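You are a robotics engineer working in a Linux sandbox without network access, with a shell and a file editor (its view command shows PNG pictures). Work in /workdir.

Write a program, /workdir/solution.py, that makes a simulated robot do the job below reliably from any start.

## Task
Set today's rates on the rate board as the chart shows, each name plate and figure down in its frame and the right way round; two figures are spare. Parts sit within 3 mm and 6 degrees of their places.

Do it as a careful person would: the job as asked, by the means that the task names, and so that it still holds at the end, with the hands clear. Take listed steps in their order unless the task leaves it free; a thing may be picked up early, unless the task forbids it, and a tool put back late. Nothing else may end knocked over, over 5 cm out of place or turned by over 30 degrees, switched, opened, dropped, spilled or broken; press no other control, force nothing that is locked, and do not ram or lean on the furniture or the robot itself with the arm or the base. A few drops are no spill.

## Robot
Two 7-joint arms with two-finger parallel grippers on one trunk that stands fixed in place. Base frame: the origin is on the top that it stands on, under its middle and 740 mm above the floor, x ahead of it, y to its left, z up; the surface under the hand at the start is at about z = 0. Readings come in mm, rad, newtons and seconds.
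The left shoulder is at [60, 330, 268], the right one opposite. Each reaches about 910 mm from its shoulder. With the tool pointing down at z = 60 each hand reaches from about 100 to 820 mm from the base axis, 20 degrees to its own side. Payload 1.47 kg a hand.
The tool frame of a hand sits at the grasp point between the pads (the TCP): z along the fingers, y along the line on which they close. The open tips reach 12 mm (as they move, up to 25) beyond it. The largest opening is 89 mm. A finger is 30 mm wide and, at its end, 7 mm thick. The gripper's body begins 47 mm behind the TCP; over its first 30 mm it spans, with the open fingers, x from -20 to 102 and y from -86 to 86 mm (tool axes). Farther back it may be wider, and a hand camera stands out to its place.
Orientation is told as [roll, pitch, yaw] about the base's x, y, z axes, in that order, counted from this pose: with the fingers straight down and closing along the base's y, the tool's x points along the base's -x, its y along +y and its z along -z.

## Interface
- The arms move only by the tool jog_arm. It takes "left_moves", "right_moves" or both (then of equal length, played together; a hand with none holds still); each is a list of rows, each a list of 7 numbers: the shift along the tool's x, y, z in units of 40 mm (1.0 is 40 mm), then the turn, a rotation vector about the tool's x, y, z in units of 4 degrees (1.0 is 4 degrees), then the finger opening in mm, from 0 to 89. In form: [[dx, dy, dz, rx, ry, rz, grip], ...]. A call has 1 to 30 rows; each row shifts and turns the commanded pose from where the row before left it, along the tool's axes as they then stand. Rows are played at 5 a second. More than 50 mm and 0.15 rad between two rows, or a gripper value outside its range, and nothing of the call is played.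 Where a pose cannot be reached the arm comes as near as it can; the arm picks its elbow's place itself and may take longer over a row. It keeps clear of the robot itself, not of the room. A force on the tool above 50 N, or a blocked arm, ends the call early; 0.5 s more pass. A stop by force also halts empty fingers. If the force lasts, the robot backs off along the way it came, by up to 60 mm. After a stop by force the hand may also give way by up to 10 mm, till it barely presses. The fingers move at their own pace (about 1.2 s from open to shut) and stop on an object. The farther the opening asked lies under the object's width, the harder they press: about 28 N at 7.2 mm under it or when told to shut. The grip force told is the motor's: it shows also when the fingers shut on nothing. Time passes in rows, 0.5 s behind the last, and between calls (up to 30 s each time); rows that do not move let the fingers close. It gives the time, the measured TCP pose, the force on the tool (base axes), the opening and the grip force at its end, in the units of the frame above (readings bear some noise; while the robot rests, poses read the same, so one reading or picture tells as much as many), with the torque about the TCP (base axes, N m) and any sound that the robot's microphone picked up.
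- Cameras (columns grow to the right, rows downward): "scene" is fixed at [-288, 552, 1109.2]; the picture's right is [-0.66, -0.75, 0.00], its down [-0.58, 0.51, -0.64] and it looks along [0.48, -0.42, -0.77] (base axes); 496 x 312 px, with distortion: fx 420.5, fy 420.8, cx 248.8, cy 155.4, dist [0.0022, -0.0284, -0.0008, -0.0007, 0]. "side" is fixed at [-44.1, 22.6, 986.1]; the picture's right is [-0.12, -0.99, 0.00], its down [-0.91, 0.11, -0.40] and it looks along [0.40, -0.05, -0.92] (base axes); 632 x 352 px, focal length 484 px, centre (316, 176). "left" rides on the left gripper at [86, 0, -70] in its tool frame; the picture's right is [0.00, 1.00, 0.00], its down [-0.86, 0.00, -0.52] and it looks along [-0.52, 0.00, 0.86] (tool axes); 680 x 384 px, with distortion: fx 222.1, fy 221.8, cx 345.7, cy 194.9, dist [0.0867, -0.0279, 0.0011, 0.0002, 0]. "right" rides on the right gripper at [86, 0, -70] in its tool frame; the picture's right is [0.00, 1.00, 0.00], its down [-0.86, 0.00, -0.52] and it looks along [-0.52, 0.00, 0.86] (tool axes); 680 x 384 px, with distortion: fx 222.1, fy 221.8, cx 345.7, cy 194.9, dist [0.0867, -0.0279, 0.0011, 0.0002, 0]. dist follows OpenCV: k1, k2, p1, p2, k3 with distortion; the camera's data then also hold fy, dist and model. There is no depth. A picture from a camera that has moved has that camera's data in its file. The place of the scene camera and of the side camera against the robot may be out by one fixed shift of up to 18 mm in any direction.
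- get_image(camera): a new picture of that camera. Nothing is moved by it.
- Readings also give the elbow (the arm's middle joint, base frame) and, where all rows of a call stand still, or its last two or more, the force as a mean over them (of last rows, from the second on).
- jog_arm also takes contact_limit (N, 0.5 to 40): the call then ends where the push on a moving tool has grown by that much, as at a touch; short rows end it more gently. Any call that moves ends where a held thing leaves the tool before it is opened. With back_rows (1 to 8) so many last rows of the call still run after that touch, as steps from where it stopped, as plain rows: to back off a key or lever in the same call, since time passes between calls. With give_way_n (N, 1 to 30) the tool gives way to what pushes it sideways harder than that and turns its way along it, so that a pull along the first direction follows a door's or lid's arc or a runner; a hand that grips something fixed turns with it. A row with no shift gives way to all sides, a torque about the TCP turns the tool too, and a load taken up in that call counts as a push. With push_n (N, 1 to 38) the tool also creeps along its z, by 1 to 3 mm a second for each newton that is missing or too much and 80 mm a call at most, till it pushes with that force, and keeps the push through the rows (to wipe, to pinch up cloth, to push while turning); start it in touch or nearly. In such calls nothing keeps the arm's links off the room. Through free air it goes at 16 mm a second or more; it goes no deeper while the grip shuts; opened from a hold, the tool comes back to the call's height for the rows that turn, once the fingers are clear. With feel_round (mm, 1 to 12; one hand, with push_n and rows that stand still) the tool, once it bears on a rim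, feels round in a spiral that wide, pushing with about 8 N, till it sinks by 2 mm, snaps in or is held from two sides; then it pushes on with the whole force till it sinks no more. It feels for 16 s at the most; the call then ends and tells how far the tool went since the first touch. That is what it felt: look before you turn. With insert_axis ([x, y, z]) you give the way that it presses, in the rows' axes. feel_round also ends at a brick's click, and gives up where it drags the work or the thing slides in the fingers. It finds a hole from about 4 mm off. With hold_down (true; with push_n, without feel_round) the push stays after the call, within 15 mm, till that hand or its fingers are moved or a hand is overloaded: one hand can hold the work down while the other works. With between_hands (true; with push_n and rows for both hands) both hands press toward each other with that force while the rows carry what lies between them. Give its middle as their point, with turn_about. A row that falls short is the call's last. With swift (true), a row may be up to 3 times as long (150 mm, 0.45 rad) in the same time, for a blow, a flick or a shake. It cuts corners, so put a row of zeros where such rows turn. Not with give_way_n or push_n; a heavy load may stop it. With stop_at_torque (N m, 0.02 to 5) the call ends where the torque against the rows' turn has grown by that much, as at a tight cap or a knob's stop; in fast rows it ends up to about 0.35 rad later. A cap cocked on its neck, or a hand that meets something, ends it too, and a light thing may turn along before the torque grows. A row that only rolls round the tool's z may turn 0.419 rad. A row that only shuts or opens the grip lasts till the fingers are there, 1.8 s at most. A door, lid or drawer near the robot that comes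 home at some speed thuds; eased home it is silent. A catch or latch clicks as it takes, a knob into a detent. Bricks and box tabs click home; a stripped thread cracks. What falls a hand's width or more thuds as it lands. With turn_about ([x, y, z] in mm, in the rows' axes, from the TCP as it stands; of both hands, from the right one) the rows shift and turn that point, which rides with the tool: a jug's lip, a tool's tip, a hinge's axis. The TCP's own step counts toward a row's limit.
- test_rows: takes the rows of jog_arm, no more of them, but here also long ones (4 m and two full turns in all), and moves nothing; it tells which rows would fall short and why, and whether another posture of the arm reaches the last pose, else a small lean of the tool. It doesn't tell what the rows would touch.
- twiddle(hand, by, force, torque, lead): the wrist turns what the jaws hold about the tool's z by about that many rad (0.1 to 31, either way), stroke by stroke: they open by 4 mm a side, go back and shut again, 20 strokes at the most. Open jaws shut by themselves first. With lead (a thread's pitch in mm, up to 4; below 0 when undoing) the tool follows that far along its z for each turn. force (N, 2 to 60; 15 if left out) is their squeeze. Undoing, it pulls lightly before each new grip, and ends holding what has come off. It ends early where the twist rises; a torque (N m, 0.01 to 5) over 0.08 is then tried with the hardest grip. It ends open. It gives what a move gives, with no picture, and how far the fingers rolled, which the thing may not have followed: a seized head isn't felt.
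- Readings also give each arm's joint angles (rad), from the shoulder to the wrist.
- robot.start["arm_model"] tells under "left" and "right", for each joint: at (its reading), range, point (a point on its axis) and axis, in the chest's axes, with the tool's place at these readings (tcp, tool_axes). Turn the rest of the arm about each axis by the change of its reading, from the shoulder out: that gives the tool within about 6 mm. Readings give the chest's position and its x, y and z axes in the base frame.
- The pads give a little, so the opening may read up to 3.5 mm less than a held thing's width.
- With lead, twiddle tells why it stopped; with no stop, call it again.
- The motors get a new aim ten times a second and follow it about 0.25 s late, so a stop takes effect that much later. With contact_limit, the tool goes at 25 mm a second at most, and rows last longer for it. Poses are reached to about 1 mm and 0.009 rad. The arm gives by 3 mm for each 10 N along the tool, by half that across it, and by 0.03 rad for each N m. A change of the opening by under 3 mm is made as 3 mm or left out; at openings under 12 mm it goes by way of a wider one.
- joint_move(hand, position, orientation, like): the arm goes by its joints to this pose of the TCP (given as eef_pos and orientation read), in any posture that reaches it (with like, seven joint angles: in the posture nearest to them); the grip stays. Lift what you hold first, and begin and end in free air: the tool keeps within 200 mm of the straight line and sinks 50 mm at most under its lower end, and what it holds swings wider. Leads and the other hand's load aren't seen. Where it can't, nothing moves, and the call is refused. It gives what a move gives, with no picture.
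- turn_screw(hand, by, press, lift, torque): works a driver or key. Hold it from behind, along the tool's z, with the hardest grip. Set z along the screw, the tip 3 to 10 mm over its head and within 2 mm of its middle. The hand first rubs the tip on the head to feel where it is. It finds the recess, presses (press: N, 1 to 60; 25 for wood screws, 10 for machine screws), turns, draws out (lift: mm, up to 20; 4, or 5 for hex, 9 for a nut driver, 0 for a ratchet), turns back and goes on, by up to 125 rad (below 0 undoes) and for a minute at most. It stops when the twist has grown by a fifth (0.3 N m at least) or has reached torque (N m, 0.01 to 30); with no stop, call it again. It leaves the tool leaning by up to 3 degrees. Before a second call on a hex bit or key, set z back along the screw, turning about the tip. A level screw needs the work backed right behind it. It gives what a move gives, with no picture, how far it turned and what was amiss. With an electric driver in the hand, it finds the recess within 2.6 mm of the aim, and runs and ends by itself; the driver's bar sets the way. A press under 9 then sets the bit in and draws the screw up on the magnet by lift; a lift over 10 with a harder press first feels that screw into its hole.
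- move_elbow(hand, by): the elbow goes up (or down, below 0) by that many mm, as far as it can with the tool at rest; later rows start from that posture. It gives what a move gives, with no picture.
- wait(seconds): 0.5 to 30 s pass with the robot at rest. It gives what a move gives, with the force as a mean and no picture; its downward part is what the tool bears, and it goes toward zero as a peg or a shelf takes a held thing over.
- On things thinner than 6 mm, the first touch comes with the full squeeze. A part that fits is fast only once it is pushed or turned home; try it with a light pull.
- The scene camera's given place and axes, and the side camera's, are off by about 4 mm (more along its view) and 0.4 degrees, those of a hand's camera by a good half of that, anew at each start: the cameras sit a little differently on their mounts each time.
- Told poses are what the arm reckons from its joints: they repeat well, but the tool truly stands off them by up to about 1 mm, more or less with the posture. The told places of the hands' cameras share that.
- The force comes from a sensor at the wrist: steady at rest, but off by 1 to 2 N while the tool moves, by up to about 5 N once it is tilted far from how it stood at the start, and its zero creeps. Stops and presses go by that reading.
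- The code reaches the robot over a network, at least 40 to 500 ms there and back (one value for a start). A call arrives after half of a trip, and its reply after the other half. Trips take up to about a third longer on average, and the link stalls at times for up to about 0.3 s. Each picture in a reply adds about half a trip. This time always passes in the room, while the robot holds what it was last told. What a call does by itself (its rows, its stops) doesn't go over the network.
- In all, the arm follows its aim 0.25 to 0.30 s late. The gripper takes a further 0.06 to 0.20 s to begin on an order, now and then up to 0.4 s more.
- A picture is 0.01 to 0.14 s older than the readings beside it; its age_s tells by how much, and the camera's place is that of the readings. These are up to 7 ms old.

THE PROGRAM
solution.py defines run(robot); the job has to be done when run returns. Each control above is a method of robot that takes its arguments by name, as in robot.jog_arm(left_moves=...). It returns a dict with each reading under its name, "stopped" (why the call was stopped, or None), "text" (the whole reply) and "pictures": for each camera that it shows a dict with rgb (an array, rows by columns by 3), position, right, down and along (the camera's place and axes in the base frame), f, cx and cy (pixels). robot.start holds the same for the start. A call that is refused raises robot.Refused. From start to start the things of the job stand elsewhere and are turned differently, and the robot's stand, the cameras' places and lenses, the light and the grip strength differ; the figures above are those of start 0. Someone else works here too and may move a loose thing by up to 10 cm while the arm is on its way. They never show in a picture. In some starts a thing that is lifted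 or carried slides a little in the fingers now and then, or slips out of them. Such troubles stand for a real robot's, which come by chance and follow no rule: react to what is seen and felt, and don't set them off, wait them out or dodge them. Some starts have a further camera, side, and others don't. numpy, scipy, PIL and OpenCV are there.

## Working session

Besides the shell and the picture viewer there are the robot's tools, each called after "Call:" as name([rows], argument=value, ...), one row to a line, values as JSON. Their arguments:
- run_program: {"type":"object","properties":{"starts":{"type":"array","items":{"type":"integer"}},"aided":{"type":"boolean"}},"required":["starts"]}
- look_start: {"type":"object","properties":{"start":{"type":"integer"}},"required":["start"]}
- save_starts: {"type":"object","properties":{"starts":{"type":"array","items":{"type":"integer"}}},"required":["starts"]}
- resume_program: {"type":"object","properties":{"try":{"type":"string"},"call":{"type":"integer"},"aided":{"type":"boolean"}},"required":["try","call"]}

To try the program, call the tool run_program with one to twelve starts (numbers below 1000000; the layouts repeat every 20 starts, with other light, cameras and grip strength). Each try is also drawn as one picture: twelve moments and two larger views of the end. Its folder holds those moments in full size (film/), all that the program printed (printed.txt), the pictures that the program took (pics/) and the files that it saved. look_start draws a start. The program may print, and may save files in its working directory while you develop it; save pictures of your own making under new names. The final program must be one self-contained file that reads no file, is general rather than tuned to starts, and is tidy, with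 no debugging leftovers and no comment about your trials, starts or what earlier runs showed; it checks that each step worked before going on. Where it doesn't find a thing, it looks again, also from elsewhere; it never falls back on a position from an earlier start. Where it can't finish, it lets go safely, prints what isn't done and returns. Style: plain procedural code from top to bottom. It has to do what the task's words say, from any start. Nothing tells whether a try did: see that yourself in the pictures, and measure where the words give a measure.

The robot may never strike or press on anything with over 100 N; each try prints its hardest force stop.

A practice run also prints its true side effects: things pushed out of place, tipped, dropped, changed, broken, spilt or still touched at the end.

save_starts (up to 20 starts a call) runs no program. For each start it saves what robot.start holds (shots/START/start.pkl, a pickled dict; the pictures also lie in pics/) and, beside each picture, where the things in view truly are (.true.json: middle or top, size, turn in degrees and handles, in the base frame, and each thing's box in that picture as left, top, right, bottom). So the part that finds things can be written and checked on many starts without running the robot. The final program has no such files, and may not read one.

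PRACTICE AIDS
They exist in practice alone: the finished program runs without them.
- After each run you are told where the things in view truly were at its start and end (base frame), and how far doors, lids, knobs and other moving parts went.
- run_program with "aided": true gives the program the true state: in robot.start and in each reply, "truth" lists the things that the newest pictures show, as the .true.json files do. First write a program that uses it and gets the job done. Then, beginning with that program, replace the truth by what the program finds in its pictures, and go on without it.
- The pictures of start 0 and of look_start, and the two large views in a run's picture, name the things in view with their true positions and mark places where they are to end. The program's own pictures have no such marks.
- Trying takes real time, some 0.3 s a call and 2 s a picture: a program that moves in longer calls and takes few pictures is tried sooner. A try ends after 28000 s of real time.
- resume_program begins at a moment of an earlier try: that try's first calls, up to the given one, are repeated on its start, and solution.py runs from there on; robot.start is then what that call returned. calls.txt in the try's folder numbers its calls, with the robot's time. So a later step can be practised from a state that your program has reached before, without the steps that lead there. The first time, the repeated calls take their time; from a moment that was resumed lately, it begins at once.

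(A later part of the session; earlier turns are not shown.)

```bash
cd /workdir && ls dev && wc -l dev/p_*.py && cat dev/p_head.py dev/p_const.py dev/p_see.py
```

```text
build.py
cal.pkl
cal2.pkl
ch.pkl
d2.py
data.py
e1.py
e2.py
e3.py
e4.py
e5.py
e6.py
e7.py
e8.py
ed.py
faces.pkl
font.py
m.png
m2.png
m_scene0.png
m_scene1.png
m_side0.png
m_side1.png
mo.py
mont.py
o1
p_body.py
p_const.py
p_find.py
p_font.py
p_head.py
p_job.py
p_job_v1.bak
p_job_v2.bak
p_log.py
p_move.py
p_see.py
sol.py
summ.py
summ.txt
summ2.py
t1.py
t2.py
t3.py
t4.py
t5.py
t6.py
tb.py
vw.py
x1.py
x2.py
x3.py
x4.py
x5.py
x6.py
x7.py
xlib.py
xlib2.py
   80 dev/p_body.py
   22 dev/p_const.py
  139 dev/p_find.py
  149 dev/p_font.py
   36 dev/p_head.py
  560 dev/p_job.py
   60 dev/p_log.py
  118 dev/p_move.py
  246 dev/p_see.py
 1410 total
"""Sets the name plates and figures on the rate board as the chart shows.

Everything is found by its print in the pictures of the hand cameras. Lengths are in mm and
angles in degrees. A frame is a 4 x 4 matrix in base axes. The frame of a printed face has x
along the line of print, y up the print and z out of the face. The frame of a hand sits at the
TCP, with x toward its camera and z toward its wrist; a pose lists the arguments of frame().
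"""
from itertools import product
from types import SimpleNamespace

import cv2
import numpy as np
from numpy.lib.stride_tricks import sliding_window_view
from numpy.linalg import inv, norm
from scipy.ndimage import gaussian_filter
from scipy.optimize import least_squares
from scipy.signal import fftconvolve
from scipy.spatial.distance import cdist
from scipy.spatial.transform import Rotation

# The things of the job.
FIGURE_SIZE = (30, 34)
PLATE_SIZE = (120, 34)
THICKNESS = 18
BOARD_SIZE = (290, 270)
BOARD_TOP = 16
RIM_HEIGHT = 6
TRAY_TOP = 13
ROWS = (72, 14, -44, -102)
PLATE_COLUMN = -68
MARK_COLUMN = 16
FIGURE_COLUMNS = (56, 110)
CHART_SIZE = (420, 340)
CHART_SLOPE = 60
CHART_SCALE = 0.96

# The robot and its way of working.
CAMERA_PLACE = (86, 0, 70)
BODY = np.array([*product((-20, 20, 60, 102), (-75, -38, 0, 38, 75), (47, 77)),
                 *product((-50, 0, 50, 102), (-60, 0, 60), (110, 170, 230, 290))])
WRIST = 247  # behind the TCP
FOLDED = 210  # the wrist's radius about the shoulder with the elbow fully bent
WIDE_OPEN = 89
HALF_OPEN = 48
PARK = (380, 400, 330)
LOOK_HEIGHT = 130  # of the TCP
CARRY_HEIGHT = 48  # of a carried part's lowest corner
PART_LEVEL = 26  # about where the faces of lying parts are
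GRIP_DEPTH = 10
SQUEEZE = 12
RELEASE = 8
TOUCH = 4  # N
ALIKE = 0.8  # least correlation at which a print counts as seen
OUTLINED = 0.9  # least score at which a bare outline does
ROLLING = 100  # how far from where it was lost a tumbled part is looked for

# The lettering, one character to the mm.
SHADES = " .:-=+*#%@"
FIGURES = tuple("0123456789")
PLATES = tuple(name for name in WORD_PRINT if name != "Rs")
CELLS = [(x, y, PLATES if x == PLATE_COLUMN else FIGURES)
         for y in ROWS for x in (PLATE_COLUMN, *FIGURE_COLUMNS)]


# ---------------------------------------------------------------- geometry

def frame(x=0.0, y=0.0, z=0.0, yaw=0.0, pitch=0.0, roll=0.0):
    result = np.eye(4)
    result[:3, :3] = Rotation.from_euler("ZYX", [yaw, pitch, roll], degrees=True).as_matrix()
    result[:3, 3] = x, y, z
    return result


def pose_of(place):
    return np.r_[place[:3, 3], Rotation.from_matrix(place[:3, :3]).as_euler("ZYX", degrees=True)]


def apply(place, points):
    return np.asarray(points, float) @ place[:3, :3].T + place[:3, 3]


def apart(one, other):
    """Level distance between two frames."""
    return norm(one[:2, 3] - other[:2, 3])


def grid(width, height, step=1):
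    """Points of a face about its middle, laid out like the pixels of a picture."""
    xs, ys = np.arange(0, width, step), np.arange(0, height, step)
    x, y = np.meshgrid(xs - xs.mean(), ys.mean() - ys)
    return np.dstack([x, y, np.zeros_like(x)])


def size_of(name):
    return PLATE_SIZE if name in PLATES else FIGURE_SIZE


def kind_of(name):
    return PLATES if name in PLATES else FIGURES


def corners_of(name):
    width, height = np.divide(size_of(name), 2)
    return np.array([*product((-width, width), (-height, height), (0, -THICKNESS))])


def make_part(name, place):
    return SimpleNamespace(name=name, frame=place, doubted=False, failed=[])


def faces_up(part):
    return part.frame[2, 2] >= np.abs(part.frame[2, :2]).max()


def top_of(part):
    """The frame and size of that face of a part which is uppermost."""
    turns = [frame(roll=roll) for roll in range(0, 360, 90)] + [frame(pitch=90), frame(pitch=-90)]
    turn = max(turns, key=lambda turn: (part.frame @ turn)[2, 2])
    *size, depth = np.abs(np.r_[size_of(part.name), THICKNESS] @ turn[:3, :3]).round()
    return part.frame @ frame(z=-THICKNESS / 2) @ turn @ frame(z=depth / 2), size


def clearance(points, things):
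    """The least distance from a set of points to the things, below 0 for one inside or under."""
    distances = []
    for top, (width, height) in things:
        x, y, z = np.moveaxis(apply(inv(top), points), -1, 0)
        distances.append(np.max([abs(x) - width / 2, abs(y) - height / 2, z], 0).min(-1))
    return np.min(distances, 0)


# ---------------------------------------------------------------- the prints

def blur(image, sigma):
    return cv2.GaussianBlur(np.float32(image), (0, 0), sigma)


def glyphs_in(drawing):
    """The glyphs of a drawing, as arrays of ink cover from 0 to 1."""
    glyphs = []
    for block in drawing.strip().split("\n\n"):
        for lines in zip(*(line.split("|")[1:-1] for line in block.splitlines())):
            glyphs.append(np.float32([[SHADES.index(c) for c in line] for line in lines]) / 9)
    return glyphs


def make_prints():
    """Each print as it stands on its face, one pixel to the mm, less 1 mm of border."""
    digits = glyphs_in(FIGURE_PRINT)
    digits.append(digits[6][::-1, ::-1])
    prints = {}
    for name, glyph in zip(FIGURES, digits):
        prints[name] = np.pad(glyph, ((1, 6), (7, 7)))
        prints[name][28:31, 5:23] = [[0.6], [0.8], [0.15]]  # the line under a figure
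        prints["chart " + name] = np.pad(glyph, ((1, 1), (5, 5)))
    for name, drawing in WORD_PRINT.items():
        glyph = glyphs_in(drawing)[0]
        across, down = (np.subtract(size_of(name), 2) - glyph.shape[::-1]) // 2
        prints[name] = np.pad(glyph, ((down, down), (across, across)))
    return prints


PRINTS = make_prints()


# ---------------------------------------------------------------- pictures

def project(view, place, points):
    """Pixels at which the points of a frame show."""
    x, y, z = np.moveaxis(np.float32(apply(inv(view.camera) @ place, points)), -1, 0)
    x, y = x / np.maximum(z, 1), y / np.maximum(z, 1)
    k1, k2, p1, p2, k3 = map(float, view.lens["dist"])
    r2 = np.minimum(x * x + y * y, 3.3)
    radial = 1 + r2 * (k1 + r2 * (k2 + r2 * k3))
    column = x * radial + 2 * p1 * x * y + p2 * (r2 + 2 * x * x)
    row = y * radial + 2 * p2 * x * y + p1 * (r2 + 2 * y * y)
    return np.float32(np.stack([view.lens["f"] * column + view.lens["cx"],
                                view.lens["fy"] * row + view.lens["cy"]], -1))


def finger_length(gap):
    """How far the fingertips reach beyond the TCP at an opening."""
    return np.interp(gap, (34, 45, 60, 75, 89), (24.7, 23.6, 21.1, 17.2, 11.8))


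def make_view(picture, mount, hand_frame, gap):
    """A picture with its camera's frame and a mask of the pixels that the fingers leave clear."""
    told = np.eye(4)
    told[:3] = np.transpose([picture[key] for key in ("right", "down", "along", "position")])
    rgb = np.float32(picture["rgb"])
    view = SimpleNamespace(camera=told @ mount, hand=hand_frame, lens=picture, rgb=rgb,
                           grey=rgb @ np.float32([0.2, 0.6, 0.2]),
                           clear=np.ones(rgb.shape[:2], np.uint8))
    tip, inner = -finger_length(gap), gap / 2
    pad = list(product((-15, 15), (inner + 1, inner + 11), (tip, tip + 42)))
    link = [*product((-16, 16), (inner + 1, inner + 20), (tip + 40,)),
            *product((-20, 20), (17, inner + 45), (60,))]
    for side, corners in product((-1, 1), (pad, link)):
        outline = cv2.convexHull(project(view, hand_frame, np.multiply(corners, (1, side, 1))))
        cv2.fillConvexPoly(view.clear, np.int32(outline.round()), 0)
    return view


def flatten(view, image, place, points):
    """What an image of the view shows at the points of a face, and which of them are in sight."""
    pixels = project(view, place, points)
    return (cv2.remap(image, pixels, None, cv2.INTER_CUBIC, borderMode=cv2.BORDER_REPLICATE),
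            cv2.remap(view.clear, pixels, None, cv2.INTER_NEAREST))


def ink_on(view, place, points, name):
    """Contrast of the strokes on a face against their ground; shadows drop out of it."""
    grey, seen = flatten(view, view.grey, place, points)
    sign = 1 if name in WORD_PRINT else -1
    disc = cv2.getStructuringElement(cv2.MORPH_ELLIPSE, (21, 21))
    ground = sign * cv2.morphologyEx(sign * blur(grey, 0.6), cv2.MORPH_OPEN, disc)
    return sign * (grey - ground) / (np.abs(ground) + 10), seen


def strokes(ink, sigma):
    """The fine pattern of the ink, brought to one contrast all over the face."""
    detail = blur(ink, sigma) - blur(ink, sigma + 1.5)
    return detail / np.sqrt(blur(detail ** 2, 6) + 0.3 * detail.var() + 1e-5)


def match(view, names, place, margin, turns=(0,), ranges=(1,)):
    """Slides prints over a face, also turned and nearer or farther along the line of sight.

    Gives (correlation, name, frame) for each print, the best first.
    """
    height, width = PRINTS[names[0]].shape
    points = grid(width + 2 * margin[0], height + 2 * margin[1])
    shifts = grid(2 * margin[0] + 1, 2 * margin[1] + 1).reshape(-1, 3)
    models = np.transpose([blur(PRINTS[name], 1.2).ravel() for name in names])
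    models = (models - models.mean(0)) / models.std(0) / len(models)
    best = {name: (-1, name, place) for name in names}
    for turn, share in product(turns, ranges):
        trial = place @ frame(yaw=turn)
        trial[:3, 3] += (share - 1) * (place[:3, 3] - view.camera[:3, 3])
        ink = blur(ink_on(view, trial, points, names[0])[0], 0.9)
        windows = sliding_window_view(ink, (height, width)).reshape(len(shifts), -1)
        variance = np.einsum("ij,ij->i", windows, windows) / len(models) - windows.mean(1) ** 2
        for name, scores in zip(names, (windows @ models).T / np.sqrt(variance + 1e-4)):
            if scores.max() > best[name][0]:
                best[name] = (scores.max(), name, trial @ frame(*shifts[scores.argmax()]))
    return sorted(best.values(), key=lambda entry: -entry[0])


def compare(view, name, place, sigma):
    """Likeness of a face to a print, what differs, and how that changes with the face's pose."""
    points = grid(*PRINTS[name].shape[::-1])
    ink, seen = ink_on(view, place, points, name)
    eye = apply(inv(place), view.camera[:3, 3])
    if (PRINTS[name] * seen).sum() < 0.7 * PRINTS[name].sum() or eye[2] < 0.2 * norm(eye):
        return 0.0, np.zeros(0), np.zeros((0, 6))
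    model = strokes(blur(PRINTS[name], 0.5 * norm(eye) / view.lens["f"]), sigma)
    down, across = ((slope * seen).ravel() for slope in np.gradient(model))
    ink, model = (strokes(ink, sigma) * seen).ravel(), (model * seen).ravel()
    points = points.reshape(-1, 3)
    slope = np.c_[across, -down, np.zeros_like(down)] / model.std()
    slope[:, 2] = (slope * (points - eye)).sum(1) / eye[2]
    ink = (ink - ink.mean()) / max(ink.std(), 0.01)
    model = (model - model.mean()) / model.std()
    likeness = float((ink * model).mean())
    twist = np.radians(np.cross(points, slope)[:, ::-1])
    return likeness, ink - likeness * model, np.c_[slope, twist]


def align(views, name, place, spread):
    """Fits the frame of a print to views; spread tells how far each part of its pose may be off.

    Gives the least likeness among the views and the frame.
    """
    start, stiffness = place, np.diag(1 / np.square(spread, dtype=float))
    for sigma in (2, 1.2, 0.7):
        for _ in range(8):
            normal, pull = stiffness.copy(), stiffness @ pose_of(inv(start) @ place)
            scores = []
            for view in views:
                likeness, error, slope = compare(view, name, place, sigma)
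                weighted = slope.T / (1 + (error / 0.3) ** 2) / sigma ** 2
                normal += weighted @ slope
                pull += weighted @ error
                scores.append(likeness)
            step = -np.linalg.solve(normal, pull)
            place = place @ frame(*step)
            if np.abs(step).max() < 0.05 * sigma ** 2:
                break
    return min(scores), place


def recognise(view, guesses, spread):
    """Which of the guesses from match() is right, with its frame; None where that isn't plain."""
    rough = [(compare(view, name, place, 1.5)[0], name, place) for _, name, place in guesses]
    least = max(0.68, max(entry[0] for entry in rough) - 0.1)
    fits = [(*align([view], name, place, spread), name)
            for likeness, name, place in rough if likeness > least]
    fits.sort(key=lambda fit: -fit[0])
    if not fits or fits[0][0] < ALIKE or (fits[1:] and 1 - fits[1][0] < 1.4 * (1 - fits[0][0])):
        return None
    _, place, name = fits[0]
    return make_part(name, place)
```

```bash
cd /workdir && cat dev/p_find.py dev/p_body.py
```

```text
# ---------------------------------------------------------------- finding the parts

def correlate(image, kernels):
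    return fftconvolve(image[None], np.float32(kernels)[:, ::-1, ::-1], "valid", axes=(1, 2))


def lettering(ink):
    """How much the strokes bend and end about each pixel: words do, straight rims don't."""
    return 10 * blur(np.sqrt(np.abs(cv2.cornerMinEigenVal(blur(np.minimum(ink, 1), 0.8), 7))), 2)


def printed_spots(view, names):
    """Rough frames of the places where something like one of the prints lies."""
    height = view.camera[2, 3] - PART_LEVEL
    level = frame(*(view.camera[:2, 3] + 0.7 * height * view.camera[:2, 2]), PART_LEVEL)
    ink, seen = ink_on(view, level, grid(*[int(height + 380)] * 2), names[0])
    feature, least = (lettering, 0.55) if names == PLATES else (np.abs, 0.84)
    yaws = range(0, 180, 5) if names == PLATES else range(0, 360, 10)
    image = blur(feature(ink) * seen, 0.9)[::2, ::2]
    models = [blur(feature(PRINTS[name]), 1.2) for name in names]
    half = (np.array(models[0].shape[::-1]) - 1) / 2
    window = grid(*[int(2 * norm(half))] * 2, 2)
    scores = []
    for yaw in yaws:
        pixels = np.float32(apply(frame(yaw=-yaw), window)[..., :2] * (1, -1) + half)
        inside = (np.abs(pixels - half) <= half).all(-1)
        weight = inside / inside.sum()
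        turned = [cv2.remap(model, pixels, None, cv2.INTER_LINEAR) for model in models]
        kernels = [weight * (each - each[inside].mean()) / each[inside].std() for each in turned]
        variance = correlate(image ** 2, [weight])[0] - correlate(image, [weight])[0] ** 2
        scores.append(correlate(image, kernels).max(0) / np.sqrt(variance + 0.001))
    best, turn = np.max(scores, 0), np.argmax(scores, 0)
    points = 2 * grid(*best.shape)
    spots = []
    while best.max() > least and len(spots) < 3 * len(names):
        at = np.unravel_index(best.argmax(), best.shape)
        spot = frame(*points[at], yaws[turn[at]])
        spots.append(level @ spot)
        best[(np.abs(apply(inv(spot), points)[..., :2]) < half + 3).all(-1)] = 0
    return spots


def part_at(view, names, place, margin):
    """The plate or figure that a view shows about a place, either way round, or None."""
    turns, step = ((-2, 2), 0.03) if names == PLATES else ((0,), 0.07)
    ranges = np.arange(0.88, 1.07, step)
    guesses = [guess for way in (0, 180)
               for guess in match(view, names, place @ frame(yaw=way), margin, turns, ranges)[:3]]
    return recognise(view, guesses, (10, 10, 10, 20, 4, 4))


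def parts_in(view):
    """All plates and figures that a view shows."""
    parts = [part_at(view, names, spot, margin)
             for names, margin in ((PLATES, (14, 6)), (FIGURES, (4, 6)))
             for spot in printed_spots(view, names)]
    return [part for part in parts if part and part.frame[2, 3] < 70 and part.frame[2, 2] > 0.7]


# ---------------------------------------------------------------- the board and the chart

def green_panel(view, planes):
    """The frame, in one of the planes, at which a green face of the board's size fits best."""
    red, green, blue = np.moveaxis(blur(view.rgb, 1), -1, 0)
    share = np.clip(15 * (green - red) / (green + red + 10) - 1.2, -1, 1)
    greenness = np.where(green > 0.8 * blue, share, -1)
    outside = (np.abs(grid(*np.add(BOARD_SIZE, 24), 4)[..., :2]) - np.divide(BOARD_SIZE, 2)).max(-1)
    outline = np.float32(np.where(outside < -12, 0.1, np.clip(-outside / 2, -1, 1)))
    best = (0.2, None)
    for plane in planes:
        image, seen = flatten(view, greenness, plane, grid(900, 900, 4))
        scores = cv2.matchTemplate(image * seen, outline / np.abs(outline).sum(), cv2.TM_CCORR)
        if scores.max() > best[0]:
            shifts = 4 * grid(*scores.shape[::-1]).reshape(-1, 3)
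            best = (scores.max(), plane @ frame(*shifts[scores.argmax()]))
    return best[1]


def marks_in(view, board, margin):
    """The board's "Rs" marks that a view shows, as (place on the board, place in the room)."""
    marks = []
    for row in ROWS:
        near = match(view, ["Rs"], board @ frame(MARK_COLUMN, row), (margin, margin))[0][2]
        likeness, place = align([view], "Rs", near, (9, 9, 0.001, 9, 0.001, 0.001))
        if likeness > ALIKE:
            marks.append(((MARK_COLUMN, row, 0), place[:3, 3]))
    return np.array(marks).reshape(-1, 2, 3)


def board_from(marks):
    """The level frame of the board that has these marks."""
    own, seen = marks[:, 0], marks[:, 1]
    up = (own[:, 1] - own[:, 1].mean()) @ seen
    return frame(*seen.mean(0), np.degrees(np.arctan2(-up[0], up[1]))) @ frame(*-own.mean(0))


def board_in(view):
    """The board's frame from a view that shows most of it, or None."""
    rough = green_panel(view, [frame(350, 0, BOARD_TOP, yaw) for yaw in range(-132, -47, 3)])
    marks = [] if rough is None else marks_in(view, rough, 20)
    return board_from(marks) if len(marks) > 1 else None


def fit_mount(sightings, board):
    """How a camera sits off its told place, from (view, marks) taken all round the board."""
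    def errors(values):
        mount, place = frame(*values[:6]), board @ frame(*values[6:8], 0, values[8])
        arm_errors = values[9:].reshape(-1, 3)
        result = [values[:3] / 3, values[3:6] / 0.25, arm_errors.ravel() / 0.3]
        for (view, marks), arm_error in zip(sightings, arm_errors):
            seen = apply(inv(view.camera), marks[:, 1])
            due = apply(inv(view.camera @ mount), apply(place, marks[:, 0]) + arm_error)
            offset = seen[:, :2] / seen[:, 2:] - due[:, :2] / due[:, 2:]
            result.append(offset.ravel() * view.lens["f"] / 0.15)
        return np.concatenate(result)

    values = least_squares(errors, np.zeros(9 + 3 * len(sightings))).x
    values = least_squares(errors, values, loss="soft_l1", f_scale=2).x
    return frame(*values[:6]), board @ frame(*values[6:8], 0, values[8]), errors(values)


def chart_in(view):
    """The chart's frame and the names in its cells (None where unread), or (None, None)."""
    planes = [frame(x, 0, 120, yaw, 0, CHART_SLOPE)
              for x in range(470, 800, 10) for yaw in range(-120, -59, 5)]
    chart = green_panel(view, planes)
    if chart is None:
        return None, None
    names = []
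    for x, y, kind in CELLS:
        prints = PLATES if kind == PLATES else ["chart " + name for name in FIGURES]
        guesses = match(view, prints, chart @ frame(x, y), (10, 10), (0,), (0.9, 0.93, 0.96, 1))
        cell = recognise(view, guesses, (20, 20, 20, 5, 3, 3))
        whole = cell and flatten(view, view.grey, cell.frame, grid(14, 24))[1].all()
        names.append(cell.name.removeprefix("chart ") if whole else None)
    chart[:3, 3] += (CHART_SCALE - 1) * (chart[:3, 3] - view.camera[:3, 3])
    return (chart, names) if names.count(None) < len(names) / 2 else (None, None)


# ---------------------------------------------------------------- finding a part that has tumbled

def edges_in(views, corner, shape):
    """For each voxel of 2 mm, a matrix that tells how well an edge of any direction shows there."""
    points = corner + 2 * np.indices(shape).reshape(3, shape[0], -1).transpose(1, 2, 0)
    total, count = 0, 1
    for view in views:
        shade, seen = flatten(view, np.log(blur(view.rgb, 0.7) + 20), frame(), points)
        slopes = np.stack(np.gradient(shade.reshape(*shape, 3), axis=(0, 1, 2)), -1)
        contrast = gaussian_filter((slopes ** 2).sum((3, 4)), 2.5) + 0.001
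        slopes *= (seen.reshape(shape) / np.sqrt(contrast))[..., None, None]
        total, count = total + slopes.swapaxes(3, 4) @ slopes, count + seen.reshape(shape)
    total /= count[..., None, None]
    return np.einsum("...ii,jk", total, np.eye(3, dtype=np.float32)) - 3 * total


def outline_scores(edges, corner, half, middles, turns):
    """How well the outline of a block shows, for each of many poses; upper edges count most."""
    scores, weights = [], []
    for axis, one, other in product(range(3), (-1, 1), (-1, 1)):
        own = np.roll([(along, one, other) for along in np.linspace(-0.8, 0.8, 5)], axis, 1)
        points = middles[:, None] + own * half @ turns.swapaxes(1, 2)
        voxels = np.clip(np.int32((points - corner) / 2 + 0.5), 0, np.subtract(edges.shape[:3], 1))
        mean = edges[tuple(voxels.T)].mean(0)
        strength = np.einsum("ni,nij,nj->n", turns[..., axis], mean, turns[..., axis])
        scores.append(np.sqrt(np.maximum(strength, 0)))
        weights.append(np.clip(turns[:, 2] @ own.mean(0) + 0.6, 0, 1))
    return np.average(scores, 0, weights)


def block_in(views, name, around, things):
    """The frame of the middle of a block of a part's size that lies clear of the things, or None.

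    Many poses at random are scored by their outline; the best are bettered in ever finer steps.
    """
    random, count, half = np.random.default_rng(0), 150000, np.r_[size_of(name), THICKNESS] / 2
    width = int(ROLLING + half[0] + 10)
    corner = np.r_[around[:2, 3] - width, 0]
    sharp = edges_in(views, corner, (width, width, 36))
    angles = np.c_[random.uniform(0, 180, count), random.normal(0, 5, (count, 2))]
    tipped = 2 if name in PLATES else random.integers(1, 3, count)
    angles[np.arange(count), tipped] = random.choice([*range(0, 180, 10), *[0, 90] * 6], count)
    turns = Rotation.from_euler("ZYX", angles, degrees=True).as_matrix()
    middles = np.c_[around[:2, 3] + random.uniform(-ROLLING, ROLLING, (count, 2)),
                    random.uniform(9, 50, count)]
    core = np.array([*product((-1, 0, 1), repeat=3)]) * (half - 4)
    for sigma, keep, step in ((1.3, 10000, 2), (1, 1500, 1.4), (0.5, 200, 0.7), (0, 50, 0.35)):
        edges = gaussian_filter(sharp, (sigma, sigma, sigma, 0, 0))
        scores = outline_scores(edges, corner, half, middles, turns)
        best = np.argsort(-scores)[:keep]
        middles, turns, scores = middles[best], turns[best], scores[best]
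        for _ in range(int(600 / np.sqrt(keep))):
            shift, spin = random.normal(0, step, (2, len(best), 3))
            spin = Rotation.from_rotvec(spin / (sum(half) - half)).as_matrix()
            trial = middles + shift, turns @ spin
            trial_scores = outline_scores(edges, corner, half, *trial)
            better = trial_scores > scores
            for kept, tried in zip((middles, turns, scores), (*trial, trial_scores)):
                kept[better] = tried[better]
        free = clearance(middles[:, None] + core @ turns.swapaxes(1, 2), things) > 0
        if not free.any():
            return None
        middles, turns, scores = middles[free], turns[free], scores[free]
    block = frame(*middles[scores.argmax()])
    block[:3, :3] = turns[scores.argmax()]
    return block if scores.max() > OUTLINED else None


def printed_face(views, name, block):
    """The frame of a block's printed face: the one that shows a print, or else the hidden one."""
    faces = [block @ frame(yaw=yaw, roll=roll) @ frame(z=THICKNESS / 2)
             for yaw, roll in product((0, 180), repeat=2)]
    scores = []
    for face in faces:
        guesses = [match(view, kind_of(name), face, (4, 4))[0] for view in views]
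        likeness = max(compare(view, *guess[1:], 1.5)[0] for view, guess in zip(views, guesses))
        scores.append(likeness - 0.3 * face[2, 2])
    return faces[np.argmax(scores)]
```

```bash
cd /workdir && cat dev/p_move.py dev/p_log.py dev/build.py
```

```text
# ---------------------------------------------------------------- the hands

def make_hand(robot, name, side):
    shoulder = np.add(robot.start["arm_model"][name]["point"][0], robot.start["chest position"])
    hand = SimpleNamespace(robot=robot, name=name, side=side, shoulder=frame(*shoulder[:2]),
                           park=frame(*np.multiply(PARK, (1, side, 1))), mount=frame(),
                           offset=np.zeros(3), grip=WIDE_OPEN)
    note(hand, robot.start)
    return hand


def note(hand, reply):
    """Takes a reply's readings over and tells why its call was stopped, if it was."""
    roll, pitch, yaw = np.degrees(reply[hand.name + "_orientation"])
    position = reply[hand.name + "_eef_pos"] + hand.offset
    hand.frame = frame(*position, yaw, pitch, roll) @ frame(yaw=180)
    hand.gap = reply[hand.name + "_finger_gap"]
    return reply["stopped"]


def look(hand):
    """Takes a picture, and brings the hand's told place in line with that of its camera."""
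    picture = hand.robot.get_image(camera=hand.name)["pictures"][hand.name]
    change = picture["position"] - apply(hand.frame, CAMERA_PLACE)
    hand.offset, hand.frame = hand.offset + change, frame(*change) @ hand.frame
    return make_view(picture, hand.mount, hand.frame, hand.gap)


def polar(hand, place):
    """Radius and bearing about the shoulder, height, turn off the bearing, pitch and roll."""
    x, y, z, yaw, pitch, roll = pose_of(inv(hand.shoulder) @ place)
    bearing = np.degrees(np.arctan2(y, x))
    return np.array([np.hypot(x, y), bearing, z, (yaw - bearing + 180) % 360 - 180, pitch, roll])


def from_polar(hand, radius, bearing, z, *angles):
    return hand.shoulder @ frame(yaw=bearing) @ frame(radius, 0, z, *angles)


def way(hand, stations, step, turn):
    """Frames through the stations, round the shoulder and within the wrist's range."""
    frames = [stations[0]]
    for station in stations[1:]:
        start, end = polar(hand, frames[-1]), polar(hand, station)
        out, round_, up, spin, pitch, roll = end - start
        length = norm([out, max(start[0], end[0]) * np.radians(round_), up])
        count = int(max(length / step, norm([round_ + spin, pitch, roll]) / turn)) + 1
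        frames += [from_polar(hand, *each) for each in np.linspace(start, end, count + 1)[1:]]
    return frames


def rows_along(hand, frames, grip):
    rows = []
    for before, after in zip(frames, frames[1:]):
        change = inv(before) @ after
        turn = Rotation.from_matrix(change[:3, :3]).as_rotvec(degrees=True)
        rows.append(np.r_[change[:3, 3] / (40, -40, -40), turn / (4, -4, -4), grip].tolist())
    return {hand.name + "_moves": rows}


def move(hand, goal, step=25, **limits):
    """Moves the hand to a frame, or through several, and tells why it was stopped, if it was."""
    frames = way(hand, [hand.frame, *np.reshape(goal, (-1, 4, 4))], step, 7)
    for first in range(0, len(frames) - 1, 30):
        rows = rows_along(hand, frames[first:first + 31], hand.grip)
        stopped = note(hand, hand.robot.jog_arm(**rows, **limits))
        if stopped:
            return stopped
    return None


def set_grip(hand, opening):
    hand.grip = opening
    move(hand, hand.frame)


def rise(hand):
    """Goes up into free air, away from the shoulder if it is near, and stands upright there."""
    for _ in range(3):
        radius, bearing, z, turn, *lean = polar(hand, hand.frame)
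        if z < LOOK_HEIGHT - 10:
            above = (max(radius, FOLDED + 10), bearing, LOOK_HEIGHT, turn)
            move(hand, [from_polar(hand, *above, *lean), from_polar(hand, *above)])


def swing(hand, goal):
    """Goes through free air to a frame, in a posture with the elbow up."""
    rise(hand)
    bearing, turn = hand.side * np.radians(polar(hand, goal)[[1, 3]])
    pose = pose_of(goal @ frame(yaw=180))
    try:
        note(hand, hand.robot.joint_move(hand=hand.name, position=pose[:3].tolist(),
                                         orientation=np.radians(pose[:2:-1]).tolist(),
                                         like=[-float(bearing), -0.4, 0, 2.6, 0, 0.9, float(turn)]))
    except hand.robot.Refused:
        move(hand, goal)


def park_others(job, working):
    for hand in job.hands:
        if hand is not working and norm(hand.frame - hand.park) > 5:
            swing(hand, hand.park)


def look_from(job, hand, place):
    park_others(job, hand)
    swing(hand, place)
    return look(hand)


def in_reach(hand, stations):
    try:
        reply = hand.robot.test_rows(**rows_along(hand, way(hand, stations, 120, 40), hand.grip))
    except hand.robot.Refused:
        return False
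    return "fall short" not in reply["text"]




# ======== dev logging (not part of the final file)
import pickle as _pk, time as _time, traceback as _tb
_F=open('out.txt','w'); _V=[]; _S={'truth':[],'clock':0,'n':0}; _run=run
def _p(*a): print('%6.1f #%d'%(_S['clock'],_S['n']),*a,file=_F,flush=True)
def _f(F): return None if F is None else ' '.join('%.1f'%x for x in pose_of(F))
_NUM='zero one two three four five six seven eight nine'.split()
def _true(name,F):
    n='figure %s tile'%_NUM[int(name)] if name in FIGURES else name.lower()+' plate'
    T=[t for t in _S['truth'] if t['name']==n]
    if not T: return ''
    t=min(T,key=lambda t:norm(t['centre']-F[:3,3])); return 'TRUE %s %s t%s'%(' '.join('%d'%x for x in np.add(t['centre'],[0,0,9])),t['yaw'],t['tilt'])
class _R:
    def __init__(s,r): s.r=r; s.start=r.start; s.Refused=r.Refused
    def __getattr__(s,n):
        def call(**k):
            _S['n']+=1
            try: r=getattr(s.r,n)(**k)
            except s.Refused as e: _p('  REFUSED',n,str(e)[:200]); raise
            _S['clock']=r.get('clock',_S['clock'])
            if n=='get_image': _S['truth']=r.get('truth',[])
            if r['stopped'] and 'as much as was asked' not in r['stopped']: _p('  STOP',n,r['stopped'][:150])
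            if n=='test_rows' and 'fall short' in r['text']: _p('  short',r['text'][:100].replace('\n',' '))
            if 'out of reach' in r['text'] and n!='test_rows': _p('  UNREACHED',[l for l in r['text'].split('\n') if 'out of reach' in l][0][50:220])
            for key in r:
                if 'sound' in key and r[key]: _p('  SOUND',r[key])
            return r
        return call
def _wrap(name,show):
    fn=globals()[name]
    def w(*a,**k):
        r=fn(*a,**k); s=show(r,*a)
        if s is not None: _p(name,*s)
        return r
    globals()[name]=w
def _keep(v,hand):
    _V.append(dict(lens={k:x for k,x in v.lens.items() if k!='rgb'},png=cv2.imencode('.jpg',v.lens['rgb'][:,:,::-1],[1,97,cv2.IMWRITE_JPEG_SAMPLING_FACTOR,cv2.IMWRITE_JPEG_SAMPLING_FACTOR_444])[1],mount=hand.mount,hand=v.hand,gap=hand.gap,side=hand.name,truth=_S['truth'])); v.i=len(_V)-1
_wrap('look',_keep)
_wrap('board_in',lambda r,v:('v%d'%v.i,_f(r)))
_wrap('chart_in',lambda r,v:('v%d'%v.i,_f(r[0]),r[1] and ''.join((x or '?')[:3] for x in r[1])))
_wrap('fit_mount',lambda r,s,b:([len(m) for _,m in s],_f(r[0]),'|',_f(r[1]),'err %.2f'%r[2].std()))
_wrap('parts_in',lambda r,v:('v%d'%v.i,*['%s(%d,%d,%d,%d)'%(p.name[:3],*pose_of(p.frame)[:4]) for p in r]))
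_wrap('examine',lambda r,j,h,p:(h.name,p.name,r and ['v%d'%v.i for v in r],'last v%d'%(len(_V)-1),_f(p.frame),_true(p.name,p.frame)))
_wrap('choose_grasp',lambda r,*a:(r[0] and r[0].kind.tolist(),_f(r[1]),'hand',r[0] and _f(r[1]@r[0].hold)))
_wrap('take',lambda r,h,p,g,v:(r,'v%d'%(len(_V)-1),_f(p.frame),'gap',h.gap,'held',_f(getattr(g,'held',None)),'seen',_f(getattr(g,'seen',None)),'doubted'*p.doubted,_true(p.name,p.frame)))
_wrap('follow_slide',lambda r,v,n,g:('v%d'%v.i,'held',_f(g.held),'|',_f(v.hand@g.held),_true(n,v.hand)))
_wrap('follow_board',lambda r,j,v:None if r else ('FAILED',[x.i for x in v]))
_wrap('lower',lambda r,h,g,p:('h %.1f'%r,_f(p)))
_wrap('sits_in',lambda r,j,c,p:(r,_f(inv(j.board@c.place)@p.frame)))
_wrap('sight_board',lambda r,j,h:(r,'v%d'%(len(_V)-1),_f(j.board)))
_wrap('slide_clear',lambda r,j,h,p,s:(r,_f(p.frame)))
_wrap('block_in',lambda r,v,n,a,t:(n,'v%d..'%v[0].i,_f(r)))
_wrap('inspect',lambda r,j:(r,))
def run(robot):
    t=_time.time()
    try: _run(_R(robot))
    except Exception: _p(_tb.format_exc()); raise
    finally:
        _p('END real %.0f cpu %.0f views %d'%(_time.time()-t,_time.process_time(),len(_V))); _pk.dump(_V,open('views.pkl','wb'))
import sys,os
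parts=['p_head','p_const','p_font','p_see','p_find','p_body','p_move','p_job']
src=''.join(open(f'dev/{p}.py').read() for p in parts if os.path.exists(f'dev/{p}.py'))
open('dev/sol.py','w').write(src)
if len(sys.argv)>1:
    open('solution.py','w').write(src+''.join(open(f'dev/{p}.py').read() for p in sys.argv[1:] if p!='final'))
```

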